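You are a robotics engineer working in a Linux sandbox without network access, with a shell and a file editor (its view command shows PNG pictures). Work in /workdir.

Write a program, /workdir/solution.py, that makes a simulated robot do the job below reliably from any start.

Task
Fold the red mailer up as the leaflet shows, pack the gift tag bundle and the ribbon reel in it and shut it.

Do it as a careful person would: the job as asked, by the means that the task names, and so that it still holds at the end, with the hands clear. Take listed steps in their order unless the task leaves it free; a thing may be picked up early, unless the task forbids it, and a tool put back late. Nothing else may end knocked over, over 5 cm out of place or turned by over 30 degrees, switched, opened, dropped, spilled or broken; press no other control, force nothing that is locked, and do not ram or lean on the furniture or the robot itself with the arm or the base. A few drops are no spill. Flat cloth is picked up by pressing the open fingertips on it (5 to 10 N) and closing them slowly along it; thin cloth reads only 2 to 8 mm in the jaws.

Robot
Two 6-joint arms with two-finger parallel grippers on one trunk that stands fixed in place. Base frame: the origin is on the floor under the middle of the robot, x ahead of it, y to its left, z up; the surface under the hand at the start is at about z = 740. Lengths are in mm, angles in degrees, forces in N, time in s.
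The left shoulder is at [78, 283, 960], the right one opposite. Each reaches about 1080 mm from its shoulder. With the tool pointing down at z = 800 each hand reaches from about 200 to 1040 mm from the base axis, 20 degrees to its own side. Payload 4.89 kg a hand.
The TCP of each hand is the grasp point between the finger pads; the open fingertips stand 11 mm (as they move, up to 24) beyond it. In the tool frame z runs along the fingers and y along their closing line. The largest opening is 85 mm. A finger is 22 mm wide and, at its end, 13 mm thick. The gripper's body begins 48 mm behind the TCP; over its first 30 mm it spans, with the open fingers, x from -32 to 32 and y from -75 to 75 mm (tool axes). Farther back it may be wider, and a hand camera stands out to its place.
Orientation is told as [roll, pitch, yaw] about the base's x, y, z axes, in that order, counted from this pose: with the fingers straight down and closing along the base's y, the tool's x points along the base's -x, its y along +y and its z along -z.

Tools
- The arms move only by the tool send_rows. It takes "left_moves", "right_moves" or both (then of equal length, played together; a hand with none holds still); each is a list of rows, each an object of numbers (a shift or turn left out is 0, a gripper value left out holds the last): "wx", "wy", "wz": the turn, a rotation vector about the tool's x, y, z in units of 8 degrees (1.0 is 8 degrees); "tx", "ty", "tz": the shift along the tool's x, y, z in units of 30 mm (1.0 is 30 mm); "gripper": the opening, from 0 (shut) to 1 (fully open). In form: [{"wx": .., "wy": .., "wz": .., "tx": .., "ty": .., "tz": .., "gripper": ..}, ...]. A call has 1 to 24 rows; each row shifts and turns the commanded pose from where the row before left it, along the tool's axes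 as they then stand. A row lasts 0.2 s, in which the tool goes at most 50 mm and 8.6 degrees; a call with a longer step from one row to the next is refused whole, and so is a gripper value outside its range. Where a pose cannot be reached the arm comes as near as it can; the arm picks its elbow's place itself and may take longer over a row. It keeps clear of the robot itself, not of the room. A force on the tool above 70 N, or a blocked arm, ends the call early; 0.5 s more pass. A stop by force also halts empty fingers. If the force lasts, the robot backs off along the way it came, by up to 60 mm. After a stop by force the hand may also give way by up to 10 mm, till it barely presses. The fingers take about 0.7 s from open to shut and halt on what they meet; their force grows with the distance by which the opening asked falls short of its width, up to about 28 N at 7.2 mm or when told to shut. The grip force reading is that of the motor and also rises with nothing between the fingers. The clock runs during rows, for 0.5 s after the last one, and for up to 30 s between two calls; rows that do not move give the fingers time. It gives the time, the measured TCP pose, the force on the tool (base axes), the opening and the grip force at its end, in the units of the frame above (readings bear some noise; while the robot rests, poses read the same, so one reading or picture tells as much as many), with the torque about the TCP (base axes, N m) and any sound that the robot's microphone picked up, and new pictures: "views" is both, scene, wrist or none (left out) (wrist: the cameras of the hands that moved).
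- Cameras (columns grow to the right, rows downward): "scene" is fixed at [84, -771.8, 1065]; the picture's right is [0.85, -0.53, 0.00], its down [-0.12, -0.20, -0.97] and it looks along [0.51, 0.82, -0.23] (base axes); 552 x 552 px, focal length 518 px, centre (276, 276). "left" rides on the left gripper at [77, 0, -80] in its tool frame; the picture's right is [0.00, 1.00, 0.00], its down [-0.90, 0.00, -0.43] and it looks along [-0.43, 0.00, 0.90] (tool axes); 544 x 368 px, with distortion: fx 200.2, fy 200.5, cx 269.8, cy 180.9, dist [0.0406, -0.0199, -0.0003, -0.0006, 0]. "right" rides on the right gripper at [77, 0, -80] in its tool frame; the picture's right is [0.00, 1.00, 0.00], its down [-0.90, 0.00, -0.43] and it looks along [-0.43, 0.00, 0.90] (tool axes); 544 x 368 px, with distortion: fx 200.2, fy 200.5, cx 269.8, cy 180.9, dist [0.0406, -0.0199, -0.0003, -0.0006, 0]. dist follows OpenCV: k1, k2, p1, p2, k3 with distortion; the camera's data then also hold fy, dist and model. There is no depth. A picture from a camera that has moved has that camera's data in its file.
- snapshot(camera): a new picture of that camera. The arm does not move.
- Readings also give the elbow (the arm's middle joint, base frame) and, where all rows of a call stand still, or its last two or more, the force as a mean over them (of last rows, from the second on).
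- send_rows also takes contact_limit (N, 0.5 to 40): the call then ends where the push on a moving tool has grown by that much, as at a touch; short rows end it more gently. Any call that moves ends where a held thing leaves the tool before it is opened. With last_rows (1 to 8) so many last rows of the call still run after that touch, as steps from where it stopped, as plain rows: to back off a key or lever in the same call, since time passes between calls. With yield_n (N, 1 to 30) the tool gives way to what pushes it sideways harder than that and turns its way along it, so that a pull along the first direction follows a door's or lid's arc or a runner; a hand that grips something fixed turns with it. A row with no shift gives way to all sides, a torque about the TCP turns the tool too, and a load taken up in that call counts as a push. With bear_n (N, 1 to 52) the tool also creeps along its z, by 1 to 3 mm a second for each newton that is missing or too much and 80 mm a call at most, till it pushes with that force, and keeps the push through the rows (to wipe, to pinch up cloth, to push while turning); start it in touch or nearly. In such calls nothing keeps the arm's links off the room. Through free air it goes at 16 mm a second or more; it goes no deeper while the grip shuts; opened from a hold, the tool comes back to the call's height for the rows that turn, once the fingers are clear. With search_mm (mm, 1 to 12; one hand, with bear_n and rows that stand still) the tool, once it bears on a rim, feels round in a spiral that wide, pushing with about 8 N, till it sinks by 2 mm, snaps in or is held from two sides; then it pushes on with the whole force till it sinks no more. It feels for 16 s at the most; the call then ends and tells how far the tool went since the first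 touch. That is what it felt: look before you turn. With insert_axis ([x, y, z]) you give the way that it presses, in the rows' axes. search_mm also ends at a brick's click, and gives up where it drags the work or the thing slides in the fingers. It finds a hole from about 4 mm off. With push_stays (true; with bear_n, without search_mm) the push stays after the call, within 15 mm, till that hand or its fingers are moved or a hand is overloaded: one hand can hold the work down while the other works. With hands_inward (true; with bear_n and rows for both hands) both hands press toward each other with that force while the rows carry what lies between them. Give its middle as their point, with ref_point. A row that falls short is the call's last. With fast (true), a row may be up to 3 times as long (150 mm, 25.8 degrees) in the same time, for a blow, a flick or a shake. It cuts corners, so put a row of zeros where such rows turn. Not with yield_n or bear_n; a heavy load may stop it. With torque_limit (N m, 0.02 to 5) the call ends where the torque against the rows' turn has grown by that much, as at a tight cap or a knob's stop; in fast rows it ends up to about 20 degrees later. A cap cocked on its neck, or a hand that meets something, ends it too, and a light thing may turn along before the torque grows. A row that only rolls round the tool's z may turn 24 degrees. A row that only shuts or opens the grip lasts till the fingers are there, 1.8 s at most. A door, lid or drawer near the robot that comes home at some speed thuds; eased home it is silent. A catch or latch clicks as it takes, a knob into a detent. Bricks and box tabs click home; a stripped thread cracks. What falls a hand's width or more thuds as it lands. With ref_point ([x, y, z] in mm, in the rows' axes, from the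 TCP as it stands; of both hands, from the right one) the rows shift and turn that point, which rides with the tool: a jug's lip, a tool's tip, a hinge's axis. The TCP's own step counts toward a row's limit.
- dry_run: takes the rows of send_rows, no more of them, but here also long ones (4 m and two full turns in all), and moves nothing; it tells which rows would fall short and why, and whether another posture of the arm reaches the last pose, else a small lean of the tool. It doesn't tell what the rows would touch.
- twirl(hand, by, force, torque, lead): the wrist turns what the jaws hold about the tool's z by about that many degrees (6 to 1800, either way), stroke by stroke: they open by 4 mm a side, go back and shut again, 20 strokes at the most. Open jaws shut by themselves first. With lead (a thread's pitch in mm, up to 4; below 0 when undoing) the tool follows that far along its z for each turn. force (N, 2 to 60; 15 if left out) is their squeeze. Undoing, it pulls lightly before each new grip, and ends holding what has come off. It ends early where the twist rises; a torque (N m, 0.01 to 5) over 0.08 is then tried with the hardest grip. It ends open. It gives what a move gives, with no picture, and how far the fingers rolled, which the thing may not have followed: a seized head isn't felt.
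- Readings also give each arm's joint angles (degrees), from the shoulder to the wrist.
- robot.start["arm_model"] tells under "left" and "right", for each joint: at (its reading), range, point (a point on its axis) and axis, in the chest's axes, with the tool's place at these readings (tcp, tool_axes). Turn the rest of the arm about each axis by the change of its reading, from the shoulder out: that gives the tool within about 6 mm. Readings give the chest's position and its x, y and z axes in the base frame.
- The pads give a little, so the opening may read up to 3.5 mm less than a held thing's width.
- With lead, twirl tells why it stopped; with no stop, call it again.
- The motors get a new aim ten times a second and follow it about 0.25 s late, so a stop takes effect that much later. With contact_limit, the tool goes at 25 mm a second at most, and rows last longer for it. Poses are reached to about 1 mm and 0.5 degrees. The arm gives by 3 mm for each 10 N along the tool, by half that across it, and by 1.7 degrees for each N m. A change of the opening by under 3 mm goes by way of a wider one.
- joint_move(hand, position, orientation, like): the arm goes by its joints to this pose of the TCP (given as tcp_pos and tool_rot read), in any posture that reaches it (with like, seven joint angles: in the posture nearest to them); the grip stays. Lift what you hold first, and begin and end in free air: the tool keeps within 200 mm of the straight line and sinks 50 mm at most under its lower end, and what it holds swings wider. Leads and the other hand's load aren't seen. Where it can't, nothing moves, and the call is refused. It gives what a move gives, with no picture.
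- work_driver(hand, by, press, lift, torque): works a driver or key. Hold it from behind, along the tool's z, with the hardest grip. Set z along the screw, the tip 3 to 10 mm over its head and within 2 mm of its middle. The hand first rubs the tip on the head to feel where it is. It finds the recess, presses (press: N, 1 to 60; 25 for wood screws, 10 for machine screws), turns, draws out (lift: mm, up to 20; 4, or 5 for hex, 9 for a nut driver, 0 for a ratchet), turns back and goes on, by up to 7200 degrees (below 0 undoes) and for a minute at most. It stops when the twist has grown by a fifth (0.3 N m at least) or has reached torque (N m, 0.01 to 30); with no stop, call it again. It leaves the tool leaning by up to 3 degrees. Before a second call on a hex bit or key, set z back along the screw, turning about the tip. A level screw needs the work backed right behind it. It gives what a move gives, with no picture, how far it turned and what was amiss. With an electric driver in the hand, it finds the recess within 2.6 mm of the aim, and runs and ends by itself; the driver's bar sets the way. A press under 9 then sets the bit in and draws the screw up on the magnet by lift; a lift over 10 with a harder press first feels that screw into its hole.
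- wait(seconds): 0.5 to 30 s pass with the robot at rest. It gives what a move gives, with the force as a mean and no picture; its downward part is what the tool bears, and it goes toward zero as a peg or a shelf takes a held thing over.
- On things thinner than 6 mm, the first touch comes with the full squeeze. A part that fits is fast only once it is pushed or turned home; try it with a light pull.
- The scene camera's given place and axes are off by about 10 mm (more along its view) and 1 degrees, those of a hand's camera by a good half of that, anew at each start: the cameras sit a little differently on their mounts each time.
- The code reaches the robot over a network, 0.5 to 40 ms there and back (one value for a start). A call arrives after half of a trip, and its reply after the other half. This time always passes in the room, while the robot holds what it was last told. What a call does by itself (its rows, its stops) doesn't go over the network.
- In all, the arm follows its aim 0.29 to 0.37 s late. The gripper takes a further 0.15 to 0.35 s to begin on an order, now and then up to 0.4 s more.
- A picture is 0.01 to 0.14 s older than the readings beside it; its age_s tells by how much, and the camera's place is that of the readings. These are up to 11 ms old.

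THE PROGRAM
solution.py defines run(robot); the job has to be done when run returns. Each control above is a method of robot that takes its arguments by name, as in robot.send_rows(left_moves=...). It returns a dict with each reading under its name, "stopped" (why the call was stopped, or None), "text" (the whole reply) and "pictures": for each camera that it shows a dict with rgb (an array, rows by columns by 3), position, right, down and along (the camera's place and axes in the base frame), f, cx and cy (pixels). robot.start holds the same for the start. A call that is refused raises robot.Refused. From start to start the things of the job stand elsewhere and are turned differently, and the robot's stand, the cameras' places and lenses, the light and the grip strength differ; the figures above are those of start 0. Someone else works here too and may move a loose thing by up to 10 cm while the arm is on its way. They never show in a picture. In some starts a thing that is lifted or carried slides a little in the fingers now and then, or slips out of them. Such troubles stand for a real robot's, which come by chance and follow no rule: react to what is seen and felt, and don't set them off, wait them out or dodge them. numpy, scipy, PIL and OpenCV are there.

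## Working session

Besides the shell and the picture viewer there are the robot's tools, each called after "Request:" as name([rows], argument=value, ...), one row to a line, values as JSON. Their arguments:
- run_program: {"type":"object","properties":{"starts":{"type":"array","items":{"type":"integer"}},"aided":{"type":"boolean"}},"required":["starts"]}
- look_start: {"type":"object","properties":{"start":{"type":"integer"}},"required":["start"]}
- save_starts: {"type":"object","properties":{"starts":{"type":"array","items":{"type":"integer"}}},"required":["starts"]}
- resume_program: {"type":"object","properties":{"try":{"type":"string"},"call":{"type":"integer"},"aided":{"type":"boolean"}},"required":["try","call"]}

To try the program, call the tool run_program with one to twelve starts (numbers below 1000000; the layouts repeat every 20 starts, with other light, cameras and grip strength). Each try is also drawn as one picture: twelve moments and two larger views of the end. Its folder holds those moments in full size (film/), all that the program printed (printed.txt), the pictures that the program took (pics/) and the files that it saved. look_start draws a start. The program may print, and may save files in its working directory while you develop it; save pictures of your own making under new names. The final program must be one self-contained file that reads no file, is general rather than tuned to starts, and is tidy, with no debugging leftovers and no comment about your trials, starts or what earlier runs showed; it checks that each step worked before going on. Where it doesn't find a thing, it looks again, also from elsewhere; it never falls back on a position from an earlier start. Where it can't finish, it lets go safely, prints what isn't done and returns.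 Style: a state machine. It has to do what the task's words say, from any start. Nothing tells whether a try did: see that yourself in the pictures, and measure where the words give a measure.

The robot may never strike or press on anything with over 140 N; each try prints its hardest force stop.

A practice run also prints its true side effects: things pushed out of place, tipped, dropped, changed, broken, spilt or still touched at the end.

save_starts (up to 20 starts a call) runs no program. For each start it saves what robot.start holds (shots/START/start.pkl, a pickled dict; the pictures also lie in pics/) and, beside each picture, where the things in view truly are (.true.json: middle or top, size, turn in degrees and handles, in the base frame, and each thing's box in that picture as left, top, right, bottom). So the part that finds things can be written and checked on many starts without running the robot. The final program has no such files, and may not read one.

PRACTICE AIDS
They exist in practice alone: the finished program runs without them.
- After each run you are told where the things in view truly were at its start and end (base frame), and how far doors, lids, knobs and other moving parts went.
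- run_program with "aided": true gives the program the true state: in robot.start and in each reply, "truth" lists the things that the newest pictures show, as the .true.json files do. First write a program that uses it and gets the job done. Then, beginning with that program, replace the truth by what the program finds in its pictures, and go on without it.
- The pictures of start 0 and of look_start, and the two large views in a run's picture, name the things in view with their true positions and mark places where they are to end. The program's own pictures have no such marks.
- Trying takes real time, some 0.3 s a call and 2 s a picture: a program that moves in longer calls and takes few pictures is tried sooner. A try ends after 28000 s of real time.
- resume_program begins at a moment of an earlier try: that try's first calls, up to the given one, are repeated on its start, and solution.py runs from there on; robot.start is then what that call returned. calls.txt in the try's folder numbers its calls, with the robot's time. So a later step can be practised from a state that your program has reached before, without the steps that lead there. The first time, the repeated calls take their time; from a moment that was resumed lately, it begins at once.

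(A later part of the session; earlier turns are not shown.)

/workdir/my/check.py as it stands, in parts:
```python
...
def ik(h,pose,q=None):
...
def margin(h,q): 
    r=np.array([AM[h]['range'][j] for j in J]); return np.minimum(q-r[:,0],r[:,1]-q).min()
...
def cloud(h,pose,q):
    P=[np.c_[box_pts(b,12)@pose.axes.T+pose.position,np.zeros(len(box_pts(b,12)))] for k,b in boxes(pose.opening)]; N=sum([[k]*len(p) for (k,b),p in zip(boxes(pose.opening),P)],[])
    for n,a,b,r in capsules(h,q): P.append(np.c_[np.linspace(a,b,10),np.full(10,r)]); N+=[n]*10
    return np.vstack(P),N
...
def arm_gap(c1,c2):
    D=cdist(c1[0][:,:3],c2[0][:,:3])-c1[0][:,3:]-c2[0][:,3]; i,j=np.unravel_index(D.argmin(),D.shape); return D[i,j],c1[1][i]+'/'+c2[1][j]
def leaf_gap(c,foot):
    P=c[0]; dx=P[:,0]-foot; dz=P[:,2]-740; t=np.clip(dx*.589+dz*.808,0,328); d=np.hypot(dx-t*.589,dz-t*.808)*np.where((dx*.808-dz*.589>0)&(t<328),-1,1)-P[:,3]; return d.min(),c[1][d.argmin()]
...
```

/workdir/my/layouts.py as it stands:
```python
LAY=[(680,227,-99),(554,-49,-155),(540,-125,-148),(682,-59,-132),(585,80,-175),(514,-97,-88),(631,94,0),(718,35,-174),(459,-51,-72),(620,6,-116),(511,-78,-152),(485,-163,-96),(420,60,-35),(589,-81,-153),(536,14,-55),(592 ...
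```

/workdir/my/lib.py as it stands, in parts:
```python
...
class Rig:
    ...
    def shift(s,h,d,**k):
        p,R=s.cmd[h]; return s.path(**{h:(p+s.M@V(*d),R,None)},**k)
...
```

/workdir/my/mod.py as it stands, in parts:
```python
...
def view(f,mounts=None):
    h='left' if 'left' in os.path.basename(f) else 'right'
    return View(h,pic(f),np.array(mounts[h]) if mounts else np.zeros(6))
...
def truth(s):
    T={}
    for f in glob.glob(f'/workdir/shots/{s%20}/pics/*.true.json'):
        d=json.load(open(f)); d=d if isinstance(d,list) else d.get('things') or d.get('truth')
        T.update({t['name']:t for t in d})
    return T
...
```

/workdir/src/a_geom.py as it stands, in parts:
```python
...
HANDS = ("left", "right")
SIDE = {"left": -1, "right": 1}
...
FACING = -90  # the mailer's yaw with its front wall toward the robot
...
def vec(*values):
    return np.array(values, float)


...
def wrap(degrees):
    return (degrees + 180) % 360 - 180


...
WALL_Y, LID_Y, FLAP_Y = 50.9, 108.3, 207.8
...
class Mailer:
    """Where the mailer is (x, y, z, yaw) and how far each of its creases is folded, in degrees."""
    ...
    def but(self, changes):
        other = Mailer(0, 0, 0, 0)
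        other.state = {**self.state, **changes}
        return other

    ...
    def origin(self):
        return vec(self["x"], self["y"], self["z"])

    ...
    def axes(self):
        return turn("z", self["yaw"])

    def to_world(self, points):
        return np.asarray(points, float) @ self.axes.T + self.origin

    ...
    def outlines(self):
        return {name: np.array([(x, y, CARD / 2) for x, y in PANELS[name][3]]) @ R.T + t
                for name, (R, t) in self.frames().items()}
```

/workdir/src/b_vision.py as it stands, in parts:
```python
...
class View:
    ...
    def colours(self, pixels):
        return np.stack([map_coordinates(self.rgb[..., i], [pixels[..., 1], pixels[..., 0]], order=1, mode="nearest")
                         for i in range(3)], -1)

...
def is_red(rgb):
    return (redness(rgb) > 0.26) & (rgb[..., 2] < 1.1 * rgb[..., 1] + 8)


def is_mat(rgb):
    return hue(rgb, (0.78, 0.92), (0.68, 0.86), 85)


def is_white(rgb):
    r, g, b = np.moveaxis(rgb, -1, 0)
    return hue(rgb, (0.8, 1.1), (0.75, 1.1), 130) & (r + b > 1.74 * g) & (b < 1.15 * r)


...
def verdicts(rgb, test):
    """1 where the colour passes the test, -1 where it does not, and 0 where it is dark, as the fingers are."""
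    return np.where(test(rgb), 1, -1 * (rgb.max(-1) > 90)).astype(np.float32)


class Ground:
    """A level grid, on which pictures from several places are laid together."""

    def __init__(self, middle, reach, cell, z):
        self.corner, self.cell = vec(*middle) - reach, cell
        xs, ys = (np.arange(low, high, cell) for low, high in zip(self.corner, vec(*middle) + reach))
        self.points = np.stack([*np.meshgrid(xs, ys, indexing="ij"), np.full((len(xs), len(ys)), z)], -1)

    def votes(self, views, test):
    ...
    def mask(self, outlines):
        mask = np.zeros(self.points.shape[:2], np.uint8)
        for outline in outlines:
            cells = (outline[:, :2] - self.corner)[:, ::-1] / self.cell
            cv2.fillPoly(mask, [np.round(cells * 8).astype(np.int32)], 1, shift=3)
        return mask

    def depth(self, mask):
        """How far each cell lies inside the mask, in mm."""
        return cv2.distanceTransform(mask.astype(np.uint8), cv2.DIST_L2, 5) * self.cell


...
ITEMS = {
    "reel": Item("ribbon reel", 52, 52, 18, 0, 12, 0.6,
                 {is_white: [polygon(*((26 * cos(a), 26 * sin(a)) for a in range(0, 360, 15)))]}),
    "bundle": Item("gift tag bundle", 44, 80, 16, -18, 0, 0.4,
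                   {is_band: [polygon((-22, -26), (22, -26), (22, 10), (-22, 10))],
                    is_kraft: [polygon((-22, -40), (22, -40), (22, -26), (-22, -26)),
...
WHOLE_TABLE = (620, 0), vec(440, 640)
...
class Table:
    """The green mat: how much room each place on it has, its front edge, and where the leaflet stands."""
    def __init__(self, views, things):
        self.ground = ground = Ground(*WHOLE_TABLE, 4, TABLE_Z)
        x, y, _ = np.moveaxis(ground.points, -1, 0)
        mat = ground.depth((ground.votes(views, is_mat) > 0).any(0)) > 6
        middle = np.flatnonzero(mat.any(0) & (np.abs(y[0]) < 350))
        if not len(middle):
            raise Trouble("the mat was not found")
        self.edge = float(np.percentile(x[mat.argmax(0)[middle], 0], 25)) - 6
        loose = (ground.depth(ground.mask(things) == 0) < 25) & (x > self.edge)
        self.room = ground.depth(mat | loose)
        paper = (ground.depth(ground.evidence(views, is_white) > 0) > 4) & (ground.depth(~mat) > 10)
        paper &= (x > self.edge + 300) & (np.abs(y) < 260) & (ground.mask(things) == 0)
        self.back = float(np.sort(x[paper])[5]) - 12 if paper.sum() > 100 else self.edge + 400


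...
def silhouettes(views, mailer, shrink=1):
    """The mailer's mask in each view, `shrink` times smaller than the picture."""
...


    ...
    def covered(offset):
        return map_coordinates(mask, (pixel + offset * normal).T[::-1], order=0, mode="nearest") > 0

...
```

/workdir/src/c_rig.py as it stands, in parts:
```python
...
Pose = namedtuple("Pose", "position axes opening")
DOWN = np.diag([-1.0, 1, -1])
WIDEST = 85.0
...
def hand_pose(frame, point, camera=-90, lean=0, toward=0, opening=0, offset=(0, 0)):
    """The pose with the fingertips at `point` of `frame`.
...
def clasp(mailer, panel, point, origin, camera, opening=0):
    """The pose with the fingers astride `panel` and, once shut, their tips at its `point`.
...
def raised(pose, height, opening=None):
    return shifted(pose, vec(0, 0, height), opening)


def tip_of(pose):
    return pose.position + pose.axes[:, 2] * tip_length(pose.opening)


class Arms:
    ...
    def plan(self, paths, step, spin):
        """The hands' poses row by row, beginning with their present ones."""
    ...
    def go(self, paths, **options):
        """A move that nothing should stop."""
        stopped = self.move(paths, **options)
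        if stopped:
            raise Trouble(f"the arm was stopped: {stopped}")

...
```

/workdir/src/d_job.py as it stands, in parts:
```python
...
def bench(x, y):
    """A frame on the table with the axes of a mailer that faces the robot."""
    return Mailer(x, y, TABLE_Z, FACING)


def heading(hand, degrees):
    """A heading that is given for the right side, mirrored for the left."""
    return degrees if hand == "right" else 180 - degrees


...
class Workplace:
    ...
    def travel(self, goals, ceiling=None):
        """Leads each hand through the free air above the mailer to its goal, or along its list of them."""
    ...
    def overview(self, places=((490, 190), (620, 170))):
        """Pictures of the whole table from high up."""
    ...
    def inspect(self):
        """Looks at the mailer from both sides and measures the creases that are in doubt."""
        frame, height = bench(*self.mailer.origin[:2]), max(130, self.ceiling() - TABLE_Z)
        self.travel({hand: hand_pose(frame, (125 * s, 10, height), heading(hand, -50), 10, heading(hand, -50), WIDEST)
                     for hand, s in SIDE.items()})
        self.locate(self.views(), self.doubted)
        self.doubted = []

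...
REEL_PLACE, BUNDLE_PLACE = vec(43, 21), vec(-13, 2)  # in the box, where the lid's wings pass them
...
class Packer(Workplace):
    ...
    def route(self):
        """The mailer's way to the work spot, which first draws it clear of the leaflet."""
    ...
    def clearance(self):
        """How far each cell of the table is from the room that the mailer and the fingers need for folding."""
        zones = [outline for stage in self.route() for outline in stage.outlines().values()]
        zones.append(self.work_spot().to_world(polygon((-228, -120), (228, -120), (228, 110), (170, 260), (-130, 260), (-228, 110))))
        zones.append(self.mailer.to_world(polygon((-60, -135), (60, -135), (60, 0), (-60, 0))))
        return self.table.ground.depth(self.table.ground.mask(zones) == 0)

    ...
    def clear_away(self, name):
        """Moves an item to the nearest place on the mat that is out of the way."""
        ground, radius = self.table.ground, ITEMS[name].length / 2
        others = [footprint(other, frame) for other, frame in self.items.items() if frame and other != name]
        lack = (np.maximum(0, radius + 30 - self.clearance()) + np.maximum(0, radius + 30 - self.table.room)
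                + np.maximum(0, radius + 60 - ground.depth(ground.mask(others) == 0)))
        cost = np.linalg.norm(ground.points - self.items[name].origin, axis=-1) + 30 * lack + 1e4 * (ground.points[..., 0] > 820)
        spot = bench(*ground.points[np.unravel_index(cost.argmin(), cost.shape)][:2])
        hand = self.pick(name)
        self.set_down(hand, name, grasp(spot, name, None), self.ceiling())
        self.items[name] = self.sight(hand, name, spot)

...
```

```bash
            raise Trouble(f"a finger landed on something beside the {item.title}")
        arms.grip(hand, item.width - 10)
        if abs(arms.opening(hand) - item.width) > 5:
            raise Trouble(f"the {item.title} is not between the fingers")
        arms.laden, self.items[name] = hand, None
        return hand

    def set_down(self, hand, name, goal, height):
        """Carries the item, with the fingertips at `height`, to the pose `goal`, and leaves it there."""
        item, arms = ITEMS[name], self.arms
        goal = goal._replace(opening=arms.aim[hand].opening)
        self.travel({hand: raised(goal, height - tip_of(goal)[2])}, height)
        arms.go({hand: raised(goal, 14)}, step=15, hold=2)
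        if abs(arms.opening(hand) - item.width) > 5:
            raise Trouble(f"the {item.title} slipped out")
        arms.feel(hand, vec(0, 0, -17), limit=3, step=2)
        arms.laden = None
        arms.go({hand: arms.aim[hand]._replace(opening=item.width + 6)}, hold=3)
        arms.go({hand: raised(arms.aim[hand], 80)}, step=25)

    def in_box(self, name):
        frame = self.items[name]
        return bool(frame) and all(np.abs(self.mailer.to_local(frame.origin)[:2]) < (SIDE_X - 15, WALL_Y - 10))

    def look_in_box(self, hand, name):
        self.travel({hand: self.at((0, 40, HIGHEST - TABLE_Z), opening=WIDEST)})
        views = self.views()
        self.locate(views)
        self.items[name] = find_item(views, name, (self.mailer.origin[:2], 120), 1.5)
        if not self.in_box(name):
            raise Trouble(f"the {ITEMS[name].title} is not in the box")

    def push_reel(self, hand):
        """Pushes the reel from where it lies in the box into the right rear corner."""
        start = self.mailer.to_local(self.items["reel"].origin)[:2]
        way = (REEL_PLACE - start) / np.linalg.norm(REEL_PLACE - start)
        behind = ITEMS["reel"].width / 2 + 12 * abs(way[0]) + 6 * abs(way[1])
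        first, last = np.clip(start - (behind + 7) * way, (-44, -32), (44, 24)), REEL_PLACE - behind * way
        path = [self.at((*point, z), lean=12, toward=-90)
                for point, z in ((first, 30), (first, 7), (last, 7), (last - 7 * way, 7), (last - 7 * way, 90))]
        self.travel({hand: path[0]})
        if self.arms.move({hand: path[1]}, step=5, contact_limit=5):
            raise Trouble("there is no room behind the reel")
        self.arms.go({hand: path[2:]}, step=12)

    def pack(self, name):
        hand = "right"
        if not self.in_box(name):
            hand = self.pick(name)
            self.locate(self.views([OTHER[hand]]))
            x, y = (3, REEL_PLACE[1]) if name == "reel" else BUNDLE_PLACE
            frame = Mailer(*self.mailer.to_world((x, y, CARD)), self.mailer["yaw"])
            self.set_down(hand, name, grasp(frame, name, None), TABLE_Z + WALL + 25)
        else:
            self.stand_aside(OTHER[hand])
        self.look_in_box(hand, name)
        for _ in range(2):
            if name == "reel" and np.abs(self.mailer.to_local(self.items[name].origin)[:2] - REEL_PLACE).max() > 6:
                self.push_reel(hand)
                self.look_in_box(hand, name)
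        self.packed.add(name)


# ------------------------------------------------------------------------------------------------ folding
def pushing(frame, y, z):
    """The shut fingers upright, their flat facing the +Y of `frame` and its lower edge at (`y`, `z`)."""
    return hand_pose(frame, (0, y, z), offset=(-PAD_X, 0))


OVER_THE_TOP = (0, 35), (15, 32), (27, 26), (34, 23)  # the way on which `pushing` folds an upright wall far over


class Folder(Packer):
    """Folds the mailer's creases. Card springs back, so each is folded well past its right angle and held there."""

    def __init__(self, robot):
        super().__init__(robot)
        self.locked = set()

    def crease(self, x, y, turned):
        """A frame at a point of the flat blank, turned so that the panel to be folded lies along its -Y."""
        return Mailer(*self.mailer.to_world((x, y, 0)), self.mailer["yaw"] + turned)

    def pry(self, hand, frame, length):
        """Lifts the flat panel along the -Y of `frame` by pressing on its edge and swinging that up."""
        arms = self.arms

        def at(radius, angle, floor=0):
            return pushing(frame, -radius * cos(angle), radius * sin(angle) + floor)

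        arms.go({hand: at(length + 5, 0, 22)}, hold=1)
        arms.feel(hand, vec(0, 0, -28), step=2)
        floor = frame.to_local(arms.tip(hand))[2] + 0.6
        if abs(floor) > 5:
            raise Trouble("the table was not felt beside the card")
        for depth in (2, 4, 6):
            arms.go({hand: at(length - depth, 0, floor)}, step=3, hold=2)
            push = -arms.force(hand) @ frame.axes[:, 1]
            if push > 3:
                break
        else:
            raise Trouble("the card's edge was not felt")
        edge = -frame.to_local(arms.tip(hand))[1] - PAD_X + 0.1 * push
        arms.go({hand: at(edge + 4, 0, floor)}, hold=2)
        arms.sync(hand)
        path = [at(edge, 0, floor), *(at(edge - 3, angle, floor) for angle in (0, 0, 0, 3, 8, 14, 20, 27, 34, 40))]
        arms.go({hand: [*path, at(edge + 6, 28), at(edge + 6, 15)]})

    def raise_panel(self, hand, frame, length, angle, then):
        """Raises a panel that stands at `angle` by its edge, and goes on through the points `then`."""
        if angle < 9:
            self.pry(hand, frame, length)
        path = [pushing(frame, -(length - 0.5) * cos(a), max(3, length * sin(a) - 16)) for a in np.linspace(8, 65, 10)]
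        path = [pushing(frame, -length - 5, 3), *path, *(pushing(frame, y, z) for y, z in then)]
        self.arms.go({hand: path}, step=10)

    def pinch(self, hand, pose, back=50):
        """Brings the open fingers astride a panel and shuts them on it."""
        self.travel({hand: backed(pose, back)})
        self.confirm()
        self.arms.go({hand: pose}, step=20, hold=2)
        self.shut_on_card(hand)

    def shut_on_card(self, hand):
        self.arms.grip(hand, 0)
        if not 0.7 < self.arms.opening(hand) < 5:
            raise Trouble("the card is not between the fingers")

    def fold_front(self):
        m = self.mailer
        worker = "left" if sin(m["yaw"] - 90) > 0 else "right"
        holder = OTHER[worker]
        side = "right" if m.to_local(vec(60, -420 * SIDE[holder], TABLE_Z))[0] > 0 else "left"
        s, way = SIDE[side], heading(side, 45)
        self.travel({holder: self.at((35 * s, 42, 5), camera=way, lean=30, toward=way, offset=(PAD_X, 0)),
                     worker: pushing(self.crease(-20 * s, -WALL_Y, 0), -WALL - 5, 45)})
        self.arms.press(holder, 30)
        self.confirm()
        self.expect({"front": m["front"]})
        frame = self.crease(-20 * s, -WALL_Y, 0)
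        self.raise_panel(worker, frame, WALL, m["front"], OVER_THE_TOP)
        self.expect({"front": 80})
        self.arms.wait(12)
        self.arms.go({worker: [pushing(frame, 15, 38), pushing(frame, -25, 45)]}, step=15)
        self.inspect()

    def place(self):
        """Slides the mailer by its front wall to the work spot, where it faces the robot."""
        route = self.route()
        hand = "left" if self.mailer.to_world((0, -WALL_Y, 0))[1] > 0 else "right"
        camera = 1 if wrap(self.mailer["yaw"] - FACING) < 0 else -1
        path = [clasp(stage, "front", (0, -WALL_Y - 24), -90, camera) for stage in route]
        self.stand_aside(OTHER[hand])
        self.pinch(hand, path[0]._replace(opening=40))
        self.arms.go({hand: path}, step=20, spin=5)
        self.mailer = route[-1]
        self.let_go(hand, 40)
        self.inspect()

    def raise_wing(self):
        """Raises the right wing a little, as a handle by which to lift the lid."""
        length = WING_EDGE_X - WING_X
        self.travel({"left": self.at((-10, 165, 5), camera=180, lean=15, toward=180, offset=(PAD_X, 0)),
                     "right": pushing(self.crease(WING_X, 168, 90), -length - 5, 45)})
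        self.arms.press("left", 30)
        self.confirm()
        angle = self.mailer["right wing"]
        self.expect({"right wing": 28})
        self.raise_panel("right", self.crease(WING_X, 168, 90), length, angle, ((-35, 18), (-45, 8), (-55, 8)))
        self.inspect()

    def behind_lid(self, x, radius, angle):
        """The right hand reaching in from the side, with the flat of its fingers on the outside of the lid."""
        point = (x, WALL_Y + radius * cos(angle), radius * sin(angle))
        return self.at(point, camera=180 + min(angle, 90), lean=57, toward=0, offset=(PAD_X, 0))

    def lift_lid(self):
        """Lifts the lid and the back wall by the wing, far enough for the fingers to get under them."""
        def by_wing(angle, radius=31, opening=0):
            mailer = self.mailer.but({"back": angle, "lid": 0, "right wing": 52})
            return clasp(mailer, "right wing", (WING_X + radius, 163), 22, -1, opening)

        self.travel({"right": by_wing(0, 75, 46)})
        self.confirm()
        self.arms.go({"right": by_wing(0, opening=46)}, step=15, hold=2)
        self.shut_on_card("right")
        self.expect({"back": 40, "right wing": 22})
        self.arms.go({"right": [by_wing(angle) for angle in (*range(0, 81, 5), 80, 80, *range(75, 39, -5))]})
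        self.arms.grip("right", 30)
        self.arms.go({"right": [by_wing(40, 75, 30), self.behind_lid(150, 105, 22)]})

    def fold_back(self):
        """Folds the back wall, with the lid on it, and then sets the front wall's crease harder."""
        self.travel({"left": self.at((-170, 0, 5), camera=180, lean=15, toward=180, opening=60, offset=(PAD_X, 0))})
        self.arms.press("left", 30)
        if self.mailer["back"] < 30:
            self.lift_lid()
        else:
            self.travel({"right": self.behind_lid(150, 105, 22)})
        self.expect({"back": 87, "lid": 2})
        path = [self.behind_lid(66, np.interp(angle, (60, 100), (105, 78)), angle) for angle in (*range(22, 140, 10), 146)]
        self.arms.go({"right": path}, step=12)
        self.arms.wait(25)
        path = [self.behind_lid(66, 78, angle) for angle in (125, 105, 85, 65)] + [self.behind_lid(160, 78, 65)]
        self.arms.go({"right": path}, step=20)
        self.expect({"front": 86})
        frame = self.crease(15, -WALL_Y, 0)
        self.travel({"right": pushing(frame, -35, 35)})
        self.arms.go({"right": [pushing(frame, y, z) for y, z in OVER_THE_TOP]}, step=10)
        self.arms.wait(20)
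        self.arms.go({"right": [pushing(frame, 15, 38), pushing(frame, -25, 45)]}, step=15)
        self.inspect()

    def hold_front(self, hand):
        """Takes the front wall near the hand's own end, which keeps both it and the mailer in place."""
        s = SIDE[hand]
        self.pinch(hand, clasp(self.mailer.but({"front": 86}), "front", (40 * s, -WALL_Y - 30), -90 + 28 * s, s, 35))

    def sweep(self, hand, behind, ahead):
        """Folds an upright panel inward. `behind` gives the hand's pose behind it for each angle."""
        start = shifted(behind(0), self.mailer.axes @ vec(0, ahead, 0))
        self.travel({hand: [shifted(start, self.mailer.axes @ vec(40 * SIDE[hand], 0, 10)), start]})
        self.arms.go({hand: [behind(angle) for angle in range(0, 161, 10)]}, step=10)
        self.arms.wait(6)
        path = [behind(angle) for angle in (140, 115, 90, 70)]
        self.arms.go({hand: [*path, backed(path[-1], 60)]}, step=20)

    def behind_ear(self, hand, end, angle):
        """The shut fingers behind an ear that is folded by `angle`. At the back they lean away from the lid."""
        def over(angles, values):
            return np.interp(angle, angles, values)

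        radius, gap = 30 if end == "front" else over((40, 100), (33, 28)), 13.5
        x = SIDE[hand] * (EAR_X + radius * cos(angle) + gap * sin(angle))
        y = WALL_Y - radius * sin(angle) + gap * cos(angle)
        if end == "front":
            return self.at((x, -y, 31), lean=15, toward=-90)
        way = heading(hand, -min(angle, 90))
        return self.at((x, y, over((20, 60), (12, 19))), camera=way, lean=over((40, 100), (42, 26)), toward=way)

    def fold_ears(self, hand):
        self.hold_front(OTHER[hand])
        for end, ahead in (("back", 22), ("front", -18)):
            if self.mailer[f"{hand} {end} ear"] < 65:
                self.expect({f"{hand} {end} ear": 88})
                self.sweep(hand, partial(self.behind_ear, hand, end), ahead)
        self.let_go(OTHER[hand])
        self.expect({"front": 85, "back": 83})
        self.inspect()

    def crease_inner(self, hand):
        """Folds the inner wall right over onto the outer one, after which it stands about upright."""
        s, hinge = SIDE[hand], (TOP_X + INNER_X) / 2
        length, angle = EDGE_X - hinge, self.mailer[f"{hand} inner"]
        self.travel({hand: pushing(self.crease(s * hinge, -30, 90 * s), -length - 5, 45)})
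        self.confirm()
        frame = self.crease(s * hinge, -30, 90 * s)
        self.expect({f"{hand} inner": 88})
        self.raise_panel(hand, frame, length, angle, (*OVER_THE_TOP[:3], (34, 19), *[(38, 7)] * 9))
        self.arms.go({hand: [pushing(frame, y, z) for y, z in ((15, 32), (-20, 45), (-30, 75))]}, step=20)

    def lift_outer(self, hand):
        """Lifts the outer wall by the inner one, far enough for a finger to get under it."""
        s = SIDE[hand]

        def by_inner(angle, opening=0):
            mailer = self.mailer.but({f"{hand} outer": angle, f"{hand} top": 5, f"{hand} inner": 90 - 0.45 * angle})
            return clasp(mailer, f"{hand} inner", (s * (INNER_X + 25), -12), heading(hand, 0), -s, opening)

        self.travel({hand: [backed(by_inner(0, 36), 50), by_inner(0, 36)]}, self.passage(hand))
        self.shut_on_card(hand)
        self.expect({f"{hand} outer": 28, f"{hand} inner": 80})
        self.arms.go({hand: [by_inner(angle) for angle in (*range(5, 61, 5), *range(50, 24, -5))]})
        self.let_go(hand, 30, 45)

    def passage(self, hand):
        """How high a hand has to go on its way to its side wall: not at all if it is beside that already."""
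        x, y, z = self.mailer.to_local(self.arms.tip(hand))
        return TABLE_Z if SIDE[hand] * x > SIDE_X and z < 100 else self.ceiling()

    def astride(self, hand, x, z, lean, opening):
        """The fingers across a side wall, with the tip of the outer pad at (`x`, `z`)."""
        s = SIDE[hand]
        return self.at((s * x, -4, z), lean=lean, toward=heading(hand, 0), opening=opening, offset=(0, -s * opening / 2))

    def turn_side_in(self, hand):
        """Raises the outer wall with the outer pad, then brings the inner wall down with the other finger."""
        self.travel({hand: [self.astride(hand, 175, z, 38, WIDEST) for z in (70, 10)]}, self.passage(hand))
        self.expect({f"{hand} {panel}": 90 for panel in ("outer", "top", "inner")})
        path = [self.astride(hand, SIDE_X + 48 * cos(a) + sin(a), 48 * sin(a) - cos(a), 38, WIDEST) for a in range(20, 91, 10)]
        self.arms.go({hand: path}, step=10)
        self.arms.go({hand: self.astride(hand, SIDE_X + 1, 48, 38, 50)}, step=5, hold=3)
        stages = (48, 20, 46), (48, 8, 42), (44, 0, 38), (36, 0, 32), (30, 0, 24), (27, 0, 17), (26, 0, 10)
        self.arms.go({hand: [self.astride(hand, SIDE_X + 1, *stage) for stage in stages]}, step=3, spin=5, hold=3)

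    def click_tab(self, hand):
        """Presses on the wall's top with the palm, between loose fingers; tells whether its tab clicked home."""
        arms = self.arms

        def along(y, z, lean):
            return self.at((EAR_X * SIDE[hand], y, z), lean=lean, toward=-90, opening=10)

        arms.sounds = ""
        arms.go({hand: [along(-4, 26, 0), along(32, 26, 45), along(32, 21, 45)]}, spin=5, hold=2)
        arms.grip(OTHER[hand], 35)
        arms.go({hand: arms.aim[hand]._replace(opening=5)}, hold=6)
        for _ in range(12):
            if "click" in arms.sounds or arms.force(hand)[2] > 48:
                break
            arms.go({hand: raised(arms.aim[hand], -5 if arms.force(hand)[2] < 18 else -2.5)}, step=2.5, hold=3)
        arms.go({hand: along(32, 20, 45)._replace(opening=5)}, step=5)
        arms.grip(hand, 26)
        arms.go({hand: backed(arms.aim[hand], 70), OTHER[hand]: backed(arms.aim[OTHER[hand]], 50)})
        return "click" in arms.sounds

    def roll_side(self, hand):
        """Rolls a side wall over its two ears and locks it."""
        stood = self.mailer[f"{hand} outer"] > 80
        self.hold_front(OTHER[hand])
        if self.mailer[f"{hand} outer"] < 18:
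            if self.mailer[f"{hand} top"] + self.mailer[f"{hand} inner"] < 70:
                self.crease_inner(hand)
            self.lift_outer(hand)
        self.turn_side_in(hand)
        clicked = self.click_tab(hand)
        self.inspect()
        if self.mailer[f"{hand} outer"] > 80 and (clicked or stood):
            self.locked.add(hand)
            self.mailer = self.mailer.but({f"{hand} {panel}": 90 for panel in ("outer", "top", "inner")})

    def on_outside(self, panel, y, angles):
        """Where the middle of a panel's outside is at `y` of the flat blank, with its creases at `angles`."""
        R, t = self.mailer.but(angles).frames()[panel]
        return self.mailer.to_local(R @ vec(0, y, 0) + t)

    def behind_wing(self, hand, angle):
        """The shut fingers behind a wing that is folded by `angle`."""
        radius, gap = 32, 12.7
        shift = vec(SIDE[hand] * (WING_X + radius * cos(angle) + gap * sin(angle)), gap * cos(angle) - radius * sin(angle), 0)
        way = heading(hand, -min(angle, 90))
        return self.at(self.on_outside("lid", 170, {}) + shift, camera=way, lean=25, toward=way)

    def fold_wing(self, hand):
        holder = OTHER[hand]
        s = SIDE[holder]
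        self.stand_aside(hand)
        self.pinch(holder, clasp(self.mailer, "lid", (38 * s, FLAP_Y - 12), 90 - 35 * s, s, 50), 70)
        self.expect({f"{hand} wing": 92})
        self.sweep(hand, partial(self.behind_wing, hand), 15)
        self.let_go(holder, 40, 70)
        self.expect({"lid": self.mailer["lid"]})
        self.inspect()

    def hold_box(self):
        """Presses on the top of the left wall, clear of the lid's way."""
        if "left" not in self.arms.pressing:
            pose = self.at((-SIDE_X - 0.8, 0, 63), camera=180, lean=25, toward=180, opening=55, offset=(-6, 0))
            self.travel({"left": raised(pose, 30)})
            self.confirm()
            self.arms.go({"left": pose}, step=15, hold=2)
            self.arms.press("left", 22)
            if self.mailer.to_local(self.arms.tip("left"))[2] < 45:
                raise Trouble("the box is not under the fingers")

    def crease_flap(self):
        """Creases the flap only just to a right angle: the spring that is left in it keeps the lid shut."""
        def by_flap(share, opening=0):
            mailer = upright.but({"lid": upright["lid"] - 22 * share, "flap": 92 * share})
            return clasp(mailer, "flap", (0, FLAP_Y + 14), 90, -1, opening)

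        self.hold_box()
        upright = self.mailer
        self.travel({"right": [backed(by_flap(0, 50), 50), by_flap(0, 50)]})
        self.shut_on_card("right")
        self.expect({"lid": upright["lid"] - 8, "flap": 52})
        self.arms.go({"right": [by_flap(share) for share in np.linspace(0, 1, 13)]}, spin=5)
        self.arms.wait(4)
        self.arms.go({"right": [by_flap(share) for share in np.linspace(1, 0.55, 6)]}, spin=5)
        self.let_go("right", 30)

    def touching(self, panel, y, angles, edge):
        """The hand upright, with the front (1) or rear (-1) edge of its fingertips on the outside of a panel."""
        return self.at(self.on_outside(panel, y, {"back": 89, **angles}) + (12, 0, 0), opening=24, offset=(edge * PAD_X, 0))

    def lower_lid(self):
        self.hold_box()
        path = [self.touching("lid", FLAP_Y - 12, {"lid": angle}, 1) for angle in (-35, *range(-10, 71, 10))]
        self.travel({"right": path[0]})
        self.expect({"back": 89, "lid": 40, "flap": self.mailer["flap"]})
        self.arms.go({"right": path}, step=12, hold=10)
        self.arms.go({"right": [*path[:3:-1], raised(path[3], 30)]}, step=15)
        self.confirm(["lid"])

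    def tuck_flap(self):
        """Bends the flap in with the fingertips and leads it down behind the front wall."""
        self.hold_box()
        stages = (38, 52), (44, 64), (48, 78), (50, 92), (53, 104), (58, 108), (64, 108), (70, 106)
        path = [self.touching("flap", FLAP_Y + 28, {"lid": lid, "flap": flap}, -1) for lid, flap in stages]
        self.travel({"right": raised(path[0], 25)})
        self.expect({"lid": 71, "flap": 101})
        self.arms.go({"right": path}, step=3, hold=3)
        self.arms.go({"right": shifted(path[-1], self.mailer.axes @ vec(0, -25, 8))}, hold=3)
        self.press_lid()

    def press_lid(self):
        self.hold_box()
        above, on = (self.at((0, -25, z), opening=60) for z in (110, 62))
        self.travel({"right": above})
        self.expect({"lid": 90, "flap": 90})
        self.arms.go({"right": on}, step=6, hold=2)
        self.arms.feel("right", vec(0, 0, -7), limit=6)
        self.arms.wait(20)
        self.arms.go({"right": above}, step=6, hold=2)
        self.arms.wait(5)
        self.inspect()


# ------------------------------------------------------------------------------------------------ the state machine
MOST_TRIES = 5


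class Job(Folder):
    def next_state(self):
        """The first step, in the leaflet's order, that is still to do by what was last seen; None at the end."""
        m = self.mailer
        if not self.table:
            return "survey",
        for name, frame in self.items.items():
            if not frame:
                return "seek", name
            if len(self.locked) < 2 and self.in_the_way(name):
                return "clear_away", name
        if m["front"] < 62:
            return "fold_front",
        if m["flap"] < 30 and (distance(m, self.work_spot()) > 30 or abs(wrap(m["yaw"] - FACING)) > 10):
            return "place",
        if m["back"] < 72:
            return ("raise_wing" if m["back"] < 30 and m["right wing"] < 16 else "fold_back"),
        for hand in ("right", "left"):
            if min(m[f"{hand} back ear"], m[f"{hand} front ear"]) < 65:
                return "fold_ears", hand
        for hand in ("right", "left"):
            if hand not in self.locked:
                return "roll_side", hand
        for name in ITEMS:
            if name not in self.packed:
                return "pack", name
        for hand in ("right", "left"):
            if m[f"{hand} wing"] < 75:
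                return "fold_wing", hand
        if m["flap"] < 30:
            return "crease_flap",
        for state, least in (("lower_lid", 115), ("tuck_flap", 155), ("press_lid", 171)):
            if m["back"] + m["lid"] < least:
                return state,
        return None

    def step(self, name, *arguments):
        getattr(self, name)(*arguments)

    def recover(self):
        self.withdraw()
        if self.table:
            self.look_around()
            self.inspect()


def run(robot):
    job, tries = Job(robot), Counter()
    state = job.next_state()
    while state and tries[state] < MOST_TRIES:
        tries[state] += 1
        try:
            job.step(*state)
            state = job.next_state()
        except (Trouble, robot.Refused) as trouble:
            print(f"{' '.join(state)}: {trouble}")
            state = ("recover",) if state != ("recover",) else state
        tries[("recover",)] *= state == ("recover",)
    job.withdraw()
    print(f"Not done: {' '.join(job.next_state() or state)} and the steps after it." if state else "The mailer is packed and shut.")
E
python3 - <<'E'
s=open('/workdir/src/a_geom.py').read()
s=s.replace("from collections import namedtuple\n","from collections import Counter, namedtuple\nfrom functools import partial\n")
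s=s.replace('''    def __getitem__(self, key):
        return self.state[key]
''','''    def __getitem__(self, key):
        return self.state[key]
''')
open('/workdir/src/a_geom.py','w').write(s)
s=open('/workdir/src/c_rig.py').read()
s=s.replace("self.aim, self.pressing, self.laden = {}, set(), False","self.aim, self.pressing, self.sounds = {}, set(), \"\"\n        self.laden = None  # the hand that carries an item")
s=s.replace('''            stopped = self.reading["stopped"]
''','''            stopped = self.reading["stopped"]
            self.sounds += " ".join(re.findall(r"heard: .*", self.reading["text"]))
''')
open('/workdir/src/c_rig.py','w').write(s)
s=open('/workdir/src/b_vision.py').read()
s=s.replace('''def search_mailer(views, mailer, creases=()):
    """Looks for a pose, and angles of `creases`, that explain the red in the pictures clearly better than `mailer`.

    Returns the best mailer and the share of its silhouette that is red."""
    layers = [verdicts(view.rgb[::2, ::2], is_red) for view in views]

    def covered(candidate):
        return np.concatenate([layer[mask > 0] for layer, mask in zip(layers, silhouettes(views, candidate, 2))])

    def best_of(changes, margin=0.0):
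        candidates = [mailer] + [mailer.but(change) for change in changes]
        scores = [covered(candidate).sum() for candidate in candidates]
        return candidates[np.argmax(scores)] if max(scores) > scores[0] + margin else mailer

    area = np.abs(covered(mailer)).sum() + 1
''','''def covered(views, mailer):
    """The verdicts on whether they are red, for the pixels that the mailer would cover."""
    return np.concatenate([view.red[mask > 0] for view, mask in zip(views, silhouettes(views, mailer, 2))])


def red_share(views, mailer):
    inside = covered(views, mailer)
    return ((inside > 0).sum() + 1) / (np.abs(inside).sum() + 1)


def search_mailer(views, mailer, creases=()):
    """Looks for a pose, and angles of `creases`, that explain the red in the pictures clearly better than `mailer`."""
    def best_of(changes, margin=0.0):
        candidates = [mailer] + [mailer.but(change) for change in changes]
        scores = [covered(views, candidate).sum() for candidate in candidates]
        return candidates[np.argmax(scores)] if max(scores) > scores[0] + margin else mailer

    area = np.abs(covered(views, mailer)).sum()
''').replace("if covered(mailer).sum() < covered(before).sum() + 0.06 * area:","if covered(views, mailer).sum() <= covered(views, before).sum() + 0.06 * area:").replace('''    inside = covered(mailer)
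    return mailer, (inside > 0).sum() / (np.abs(inside).sum() + 1)
''','''    return mailer
''').replace('''        self.rgb = balanced(picture["rgb"])
''','''        self.rgb = balanced(picture["rgb"])
        self.red = verdicts(self.rgb[::2, ::2], is_red)
''')
open('/workdir/src/b_vision.py','w').write(s)
s=open('/workdir/src/d_job.py').read()
s=s.replace('''        found, share = search_mailer(views, self.mailer, creases)
        if share < 0.7:''','''        found = search_mailer(views, self.mailer, creases)
        if red_share(views, found) < 0.7:''').replace("search_mailer([view], blank, search=False)[1]","red_share([view], blank)")
open('/workdir/src/d_job.py','w').write(s)
E
cat > my/x.py <<'E'
exec(open('/workdir/my/mod.py').read()); import time,pickle
def ab(n): return ''.join(w[0] for w in n.split()).upper() if ' ' in n else n
seen=set()
for r in ('016','020','023','025','037','038','040'):
  for L in pickle.load(open(glob.glob(f'runs/{r}*')[0]+'/log.pkl','rb')):
    if L['n'] in seen or not L['truth']: continue
    seen.add(L['n'])
    vs=[View(h,p,L['mounts'][h]) for h,p in L['views']]; B=Mailer(0,0,0,0).but(L['before']); T=Mailer(0,0,0,0).but(L['truth']); cr=L['kw'].get('creases',[])
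    t0=time.time(); f=search_mailer(vs,B,cr); t=time.time()-t0
    o=f"{r}#{L['n']} share {red_share(vs,f):.2f} {t:.1f}s d{distance(f,B):.0f} "+' '.join(f'{ab(k)}:{B[k]:.0f}>{f[k]:.0f}/{T[k]:.0f}' for k in cr if f[k]!=B[k] or abs(f[k]-T[k])>8)
    for dx,dy,da in ((70,-70,15),(-95,20,-20)):
        g=search_mailer(vs,B.but({'x':B['x']+dx,'y':B['y']+dy,'yaw':B['yaw']+da}),cr); o+=f" | {distance(g,T):.0f},{g['yaw']-T['yaw']:.0f}"
    print(o)
E
python3 my/x.py
```

```text
016#25 share 0.97 0.6s d0  | 5,1 | 2,1
016#36 share 0.93 0.6s d0 front:80>90/86 | 2,-1 | 2,0
016#44 share 0.96 0.6s d0 front:86>108/86 | 1,0 | 2,-0
016#48 share 0.98 0.3s d0  | 9,2 | 43,-11
016#57 share 0.95 0.4s d0  | 1,0 | 2,-0
016#62 share 0.96 0.8s d0  | 2,0 | 5,-0
016#69 share 0.96 1.0s d0 RW:26>48/47 back:47>0/0 | 1,0 | 0,-0
020#61 share 0.95 0.7s d0  | 1,0 | 58,-18
020#71 share 0.93 0.8s d0 RW:26>30/26 back:40>30/36 | 5,1 | 3,-1
020#80 share 0.96 0.6s d0 back:80>84/108 RW:35>35/22 | 1,1 | 5,0
023#84 share 0.94 0.6s d0 front:86>96/88 | 4,0 | 2,0
023#100 share 0.94 0.7s d0 RFE:88>88/33 front:85>102/86 back:83>78/78 | 5,0 | 3,-0
023#116 share 0.95 0.6s d0 LFE:88>88/35 front:85>90/86 back:83>78/79 | 4,0 | 5,-0
037#121 share 0.98 0.3s d0  | 4,-2 | 34,-4
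037#156 share 0.87 1.1s d0  | 12,-4 | 9,-3
037#161 share 0.98 0.3s d0  | 3,2 | 2,-0
037#192 share 0.95 0.5s d0  | 1,0 | 2,1
038#213 share 0.81 0.3s d0  | 0,-0 | 3,-1
038#227 share 0.84 0.5s d0  | 3,0 | 3,-0
038#241 share 0.84 0.5s d0  | 1,0 | 1,1
040#257 share 0.92 0.4s d15 lid:35>42/38 | 10,-4 | 22,-14
040#295 share 0.87 0.5s d0 back:88>90/91 | 1,0 | 2,-0
```

```bash
cd /workdir && python3 - <<'E'
s=open('src/b_vision.py').read()
a=s.index('def covered('); b=s.index('Match = ')
s=s[:a]+'''def covered(views, mailer):
    """For each pixel that the mailer would cover: 1 if it is red, -1 if it is mat, and less for other colours."""
    return np.concatenate([view.signs[mask > 0] for view, mask in zip(views, silhouettes(views, mailer, 2))])


def red_share(views, mailer):
    inside = covered(views, mailer)
    return ((inside == 1).sum() + 1) / ((np.abs(inside) == 1).sum() + 1)


def search_mailer(views, mailer, creases=()):
    """Looks for a pose, and angles of `creases`, that explain the red in the pictures clearly better than `mailer`."""
    area = np.abs(covered(views, mailer)).sum()

    def best_of(first, others, margin=0.0):
        candidates = [first, *others]
        scores = [covered(views, candidate).sum() for candidate in candidates]
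        return candidates[np.argmax(scores)] if max(scores) > scores[0] + margin * area else first

    def refolded(best):
        for name in list(creases) * 2:
            best = best_of(best, [best.but({name: angle}) for angle in range(0, 97, 6)], 0.007)
        return best

    shifts = range(-100, 101, 50)
    moved = best_of(mailer, [mailer.but({"x": mailer["x"] + x, "y": mailer["y"] + y}) for x in shifts for y in shifts])
    for size in (24, 24, 24, 12, 12, 12, 6, 6, 6, 3, 3):
        for key, step in (("x", size), ("y", size), ("yaw", size / 2)):
            moved = best_of(moved, [moved.but({key: moved[key] + way * step}) for way in (-1, 1)])
    return best_of(refolded(mailer), [refolded(moved)], 0.06)


'''+s[b:]
s=s.replace("self.red = verdicts(self.rgb[::2, ::2], is_red)","self.signs = signs(self.rgb[::2, ::2])")
s=s.replace('''class Ground:''','''def signs(rgb):
    return np.where(is_red(rgb), 1, np.where(is_mat(rgb), -1, -0.5 * is_white(rgb)))


class Ground:''')
open('src/b_vision.py','w').write(s)
s=open('src/d_job.py').read()
s=s.replace('''        self.travel({hand: hand_pose(frame, (125 * s, 10, height), heading(hand, -50), 10, heading(hand, -50), WIDEST)
                     for hand, s in SIDE.items()})
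''','''        self.travel({hand: hand_pose(frame, (x, y, height), way, 10, way, WIDEST)
                     for hand, x, y, way in (("left", -120, 90, 155), ("right", 125, 0, -50))})
''').replace("from both sides and","from two opposite corners and").replace("red_share(views, found) < 0.7","red_share(views, found) < 0.8")
s=s.replace('''clasp(stage, "front", (0, -WALL_Y - 24), -90, camera)''','''clasp(stage.but({"front": 86}), "front", (0, -WALL_Y - 24), -90, camera)''')
open('src/d_job.py','w').write(s)
E
cat > my/mock.py <<'E'
exec(open('/workdir/my/check.py').read()); exec(open('/workdir/my/layouts.py').read())
import sys
EDGE=dict(zip(range(10),(442,346,394,442,394,294,442,494,294,446))); BACK=dict(zip(range(10),(426,378,422,490,462,434,462,414,454,442)))
class MArms(Arms):
    def __init__(s,job):
        s.job=job; s.aim={'left':Pose(vec(560,351,982),DOWN,85.),'right':Pose(vec(559,-46,1057),DOWN,85.)}; s.pressing=set(); s.sounds=''; s.laden=None
        s.q={h:ik(h,s.aim[h])[0] for h in HANDS}; s.C={h:cloud(h,s.aim[h],s.q[h]) for h in HANDS}; s.bad={}; s.o={}
    def pose(s,h): return s.aim[h]
    def opening(s,h): return s.o.get(h,2)
    def force(s,h): return -5*s.job.fr.axes[:,1] if hasattr(s.job,'fr') else np.zeros(3)
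    def sync(s,h): pass
    def wait(s,t): pass
    def feel(s,h,shift,limit=0,step=0):
        d=min(-shift[2],max(0,tip_of(s.aim[h])[2]-740)); s.move({h:raised(s.aim[h],-d)})
    def note(s,k,v,extra=''):
        f=sys._getframe(2)
        while f.f_code.co_name in('move','go','travel','grip','feel','ease_off','press'): f=f.f_back
        k=f'{s.job.st}/{f.f_code.co_name}:{k}'
        if k not in s.bad or v<s.bad[k][0]: s.bad[k]=(v,extra)
    def move(s,paths,step=45,spin=8,hold=0,**o):
        P=s.plan(paths,max(step,45),max(spin,16)); s.sounds+='click'
        for i in range(1,len(next(iter(P.values())))):
            for h in P:
                p=P[h][i]; s.aim[h]=p; q,e=ik(h,p,s.q[h]); s.q[h]=q; s.C[h]=c=cloud(h,p,q)
                if e>1: s.note(h[0]+'IK',-e)
                if margin(h,q)<8: s.note(h[0]+'lim',margin(h,q),np.round(q).astype(int).tolist())
                if min(abs(q[4]),180-abs(q[4]))<20: s.note(h[0]+'sing',min(abs(q[4]),180-abs(q[4])))
                g=leaf_gap(c,s.job.table.back)
                if g[0]<25 and abs(p.position[1])<330: s.note(h[0]+'leaf',g[0],g[1])
                low=(c[0][:,2]-c[0][:,3])[-60:].min()-740
                if low<50: s.note(h[0]+'low',low)
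                tr=(np.linalg.norm(c[0][:,:2],axis=1)-c[0][:,3]).min()
                if tr<150: s.note(h[0]+'trunk',tr)
            g=arm_gap(*s.C.values())
            if g[0]<22: s.note('ARMS',g[0],g[1])
class T: pass
class MJob(Job):
    def views(s,hands=HANDS): return []
    def locate(s,v,c=()): return 0
    def sight(s,hand,name,spot): s.travel({hand: hand_pose(spot, (0, 50, 110), opening=WIDEST)}); return spot
    def pick(s,name): s.arms.o={h:ITEMS[name].width for h in HANDS}; s.cur=s.items[name]; return super().pick(name)
    def set_down(s,h,n,g,z): super().set_down(h,n,g,z); s.arms.o={}; s.cur=Mailer(*(tip_of(g._replace(opening=44))[:2]),740,-90)
    def push_reel(s,h): super().push_reel(h); s.cur=Mailer(*s.mailer.to_world((*REEL_PLACE,0)),-90)
    def pry(s,h,f,l): s.fr=f; super().pry(h,f,l); del s.fr
    def hold_box(s):
        try: super().hold_box()
        except Trouble: pass
def mock(n,pose=None,until=None,edge=None):
    global find_item
    j=MJob.__new__(MJob); x,y,yaw=pose or LAY[n]; j.mailer=Mailer(x,y,740,yaw); j.locked=set(); j.packed=set(); j.doubted=[]; j.st='survey'
    find_item=lambda *a: j.cur
    t=j.table=T(); t.edge=edge or EDGE[n]; t.back=t.edge+BACK.get(n,400); t.ground=Ground(*WHOLE_TABLE,4,740); X,Y,_=np.moveaxis(t.ground.points,-1,0)
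    Tr=truth(n); j.items={k:Mailer(*Tr[i.title]['centre'][:2],740,FACING+(wrap(2*Tr[i.title]['yaw'])/2 if k=='bundle' else 0)) for k,i in ITEMS.items()}
    t.room=t.ground.depth((X>t.edge)&(X<t.back)&(Y>min(-360,j.items['reel']['y']-30))&(Y<max(390,j.items['bundle']['y']+50)))
    j.arms=MArms(j); j.overview(); frame=bench(*j.mailer.to_world((0,50,0))[:2])
    for x,y,camera,lean in ((125,-10,-90,10),(110,-20,-10,0)): j.arms.go({hand: hand_pose(frame,(x*s,y,160),heading(hand,camera),lean,90,WIDEST) for hand,s in SIDE.items()})
    o=''
    for i in range(30):
        st=j.next_state()
        if not st or st[0]==until: break
        j.st=st[0]+(st[1][0] if len(st)>1 else ''); j.step(*st)
        if st[0]=='clear_away': o+=f" {st[1]}>{j.items[st[1]].origin[:2].round().astype(int).tolist()}"
    print(n,LAY[n] if not pose else pose,o,'|',' '.join(f'{k}={v:.0f}{e}' for k,(v,e) in j.arms.bad.items()),flush=True)
E
cat > my/x.py <<'E'
exec(open('/workdir/my/mock.py').read())
for n in range(10,20):
    vs=[view(f) for f in glob.glob(f'shots/{n}/pics/000_*t.png')]
    try: EDGE[n]=Table(vs,[]).edge
    except Exception as e: EDGE[n]=300
print(EDGE)
for n in range(20): mock(n,until='raise_wing')
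E
time python3 my/x.py
```

```text
{0: 442, 1: 346, 2: 394, 3: 442, 4: 394, 5: 294, 6: 442, 7: 494, 8: 294, 9: 446, 10: 366.0, 11: 370.0, 12: 350.0, 13: 394.0, 14: 394.0, 15: 446.0, 16: 438.0, 17: 438.0, 18: 350.0, 19: 422.0}
0 (680, 227, -99)  bundle>[788, -244] | clear_awayb/set_down:lIK=-48 clear_awayb/set_down:llim=5[35, 84, 7, 93, 90, 35] clear_awayb/sight:lIK=-94 clear_awayb/sight:llim=5[35, 78, 7, 88, 90, 35] fold_front/fold_front:lIK=-94 fold_front/fold_front:llim=5[33, 78, 7, 89, 89, 33] fold_front/fold_front:ARMS=1link/body fold_front/raise_panel:ARMS=21body/box place/let_go:ltrunk=150
1 (554, -49, -155)  reel>[416, -284] bundle>[652, 240] | fold_front/raise_panel:ARMS=21body/box place/place:rtrunk=134 place/let_go:rtrunk=135
2 (540, -125, -148)  bundle>[636, 280] | fold_front/raise_panel:ARMS=21body/box place/place:rtrunk=141 place/let_go:rtrunk=141
3 (682, -59, -132)  bundle>[704, 268] | fold_front/raise_panel:ARMS=21body/box place/let_go:rtrunk=150
4 (585, 80, -175)  | fold_front/raise_panel:ARMS=21body/box place/place:ltrunk=141 place/let_go:ltrunk=141 place/inspect:ltrunk=150
5 (514, -97, -88)  bundle>[452, 300] | fold_front/raise_panel:ARMS=21box/body place/place:rtrunk=136 place/let_go:rtrunk=136
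6 (631, 94, 0)  reel>[780, -232] | fold_front/raise_panel:ARMS=21box/body place/let_go:ltrunk=150
7 (718, 35, -174)  bundle>[736, 280] | fold_front/raise_panel:ARMS=21body/box
8 (459, -51, -72)  reel>[440, -300] bundle>[400, 300] | fold_front/raise_panel:ARMS=21box/body place/place:rtrunk=136 place/let_go:rtrunk=136
9 (620, 6, -116)  reel>[648, -284] | fold_front/raise_panel:ARMS=21body/box
10 (511, -78, -152)  bundle>[640, 260] | fold_front/raise_panel:ARMS=21body/box place/place:rtrunk=137 place/let_go:rtrunk=137
11 (485, -163, -96)  bundle>[664, 248] | survey/mock:ltrunk=147 clear_awayb/sight:ltrunk=147 fold_front/fold_front:ltrunk=97 fold_front/pry:ltrunk=91 fold_front/raise_panel:ltrunk=91 fold_front/raise_panel:ARMS=21body/box fold_front/inspect:ltrunk=104 place/place:rtrunk=137 place/let_go:rtrunk=137
12 (420, 60, -35)  bundle>[628, 320] | fold_front/pry:rtrunk=148 fold_front/raise_panel:rtrunk=137 fold_front/raise_panel:ARMS=21box/body fold_front/fold_front:rtrunk=140 place/pinch:ltrunk=138 place/shut_on_card:ltrunk=138 place/place:ltrunk=135 place/let_go:ltrunk=135
13 (589, -81, -153)  bundle>[492, 300] | fold_front/raise_panel:ARMS=21body/box place/place:rtrunk=141 place/let_go:rtrunk=141
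14 (536, 14, -55)  | fold_front/raise_panel:ARMS=21box/body place/place:rtrunk=141 place/let_go:rtrunk=141
15 (592, 114, -73)  reel>[552, -284] bundle>[680, -288] | clear_awayb/set_down:lIK=-12 clear_awayb/set_down:llim=2[41, 85, 4, 89, 90, 41] clear_awayb/set_down:ARMS=13w2/body clear_awayb/sight:lIK=-53 clear_awayb/sight:llim=3[41, 79, 5, 84, 90, 41] clear_awayb/sight:ARMS=20cam/knuckle fold_front/fold_front:lIK=-53 fold_front/fold_front:llim=3[37, 79, 5, 86, 89, 27] fold_front/fold_front:rtrunk=142 fold_front/pry:rtrunk=144 fold_front/raise_panel:rtrunk=147 fold_front/raise_panel:ARMS=21box/body fold_front/inspect:rtrunk=146
16 (563, -152, -59)  bundle>[640, 296] | fold_front/raise_panel:ARMS=21box/body place/let_go:rtrunk=149
17 (630, -1, -81)  reel>[584, -284] | fold_front/raise_panel:ARMS=21box/body place/let_go:rtrunk=149
18 (515, 26, -136)  | fold_front/raise_panel:ARMS=21body/box place/place:ltrunk=135 place/let_go:ltrunk=135
19 (547, 45, 152)  reel>[668, -268] | fold_front/fold_front:rtrunk=141 fold_front/raise_panel:ARMS=21body/box fold_front/inspect:rtrunk=139 place/place:ltrunk=147 place/let_go:ltrunk=146 place/inspect:ltrunk=149src:247: RuntimeWarning: overflow encountered in multiply

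real	1m43.507s
user	1m35.545s
sys	0m7.505s
```

```bash
cd /workdir && python3 - <<'E'
s=open('src/d_job.py').read()
s=s.replace('''        zones = [outline for stage in self.route() for outline in stage.outlines().values()]
''','''        stages = [self.mailer, *(stage.but({"front": 86}) for stage in self.route())]
        zones = [outline for stage in stages for outline in stage.outlines().values()]
''')
a=s.index('        lack = (np.maximum'); b=s.index('        spot = bench(*ground')
s=s[:a]+'''        x, y, _ = np.moveaxis(ground.points, -1, 0)
        cost = np.linalg.norm(ground.points - self.items[name].origin, axis=-1) + 1e4 * ((x > 820) | (y * self.items[name]["y"] < 0))
        for room, wanted, weight in ((self.clearance(), 26, 30), (self.table.room, 5, 60), (self.table.room, 40, 4),
                                     (ground.depth(ground.mask(others) == 0), 60, 30)):
            cost += weight * np.maximum(0, radius + wanted - room)
'''+s[b:]
open('src/d_job.py','w').write(s)
s=open('src/b_vision.py').read()
s=s.replace("return cv2.distanceTransform(mask.astype(np.uint8), cv2.DIST_L2, 5) * self.cell","return np.minimum(cv2.distanceTransform(mask.astype(np.uint8), cv2.DIST_L2, 5), 1e3) * self.cell")
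open('src/b_vision.py','w').write(s)
s=open('my/mock.py').read()
s=s.replace("if tr<150:","if tr<0:").replace("g[0]<22","g[0]<20").replace("9,446)))","9,446)))").replace("class MArms","EDGE.update({10:366,11:370,12:350,13:394,14:394,15:446,16:438,17:438,18:350,19:422})\nclass MArms")
open('my/mock.py','w').write(s)
E
cat > my/x.py <<'E'
exec(open('/workdir/my/mock.py').read())
for n in (0,15): mock(n,until='raise_wing')
for n in (8,7): mock(n)
E
time python3 my/x.py
```

```text
0 (680, 227, -99)  bundle>[492, 400] | 
15 (592, 114, -73)  reel>[552, -280] bundle>[644, 336] | 
8 (459, -51, -72)  reel>[432, -292] bundle>[400, 296] | tuck_flap/press_lid:ARMS=9box/link tuck_flap/inspect:ARMS=10box/link
7 (718, 35, -174)  bundle>[736, 276] | tuck_flap/press_lid:ARMS=9box/link tuck_flap/inspect:ARMS=10box/link
real	1m25.499s
user	1m19.838s
sys	0m3.854s
```

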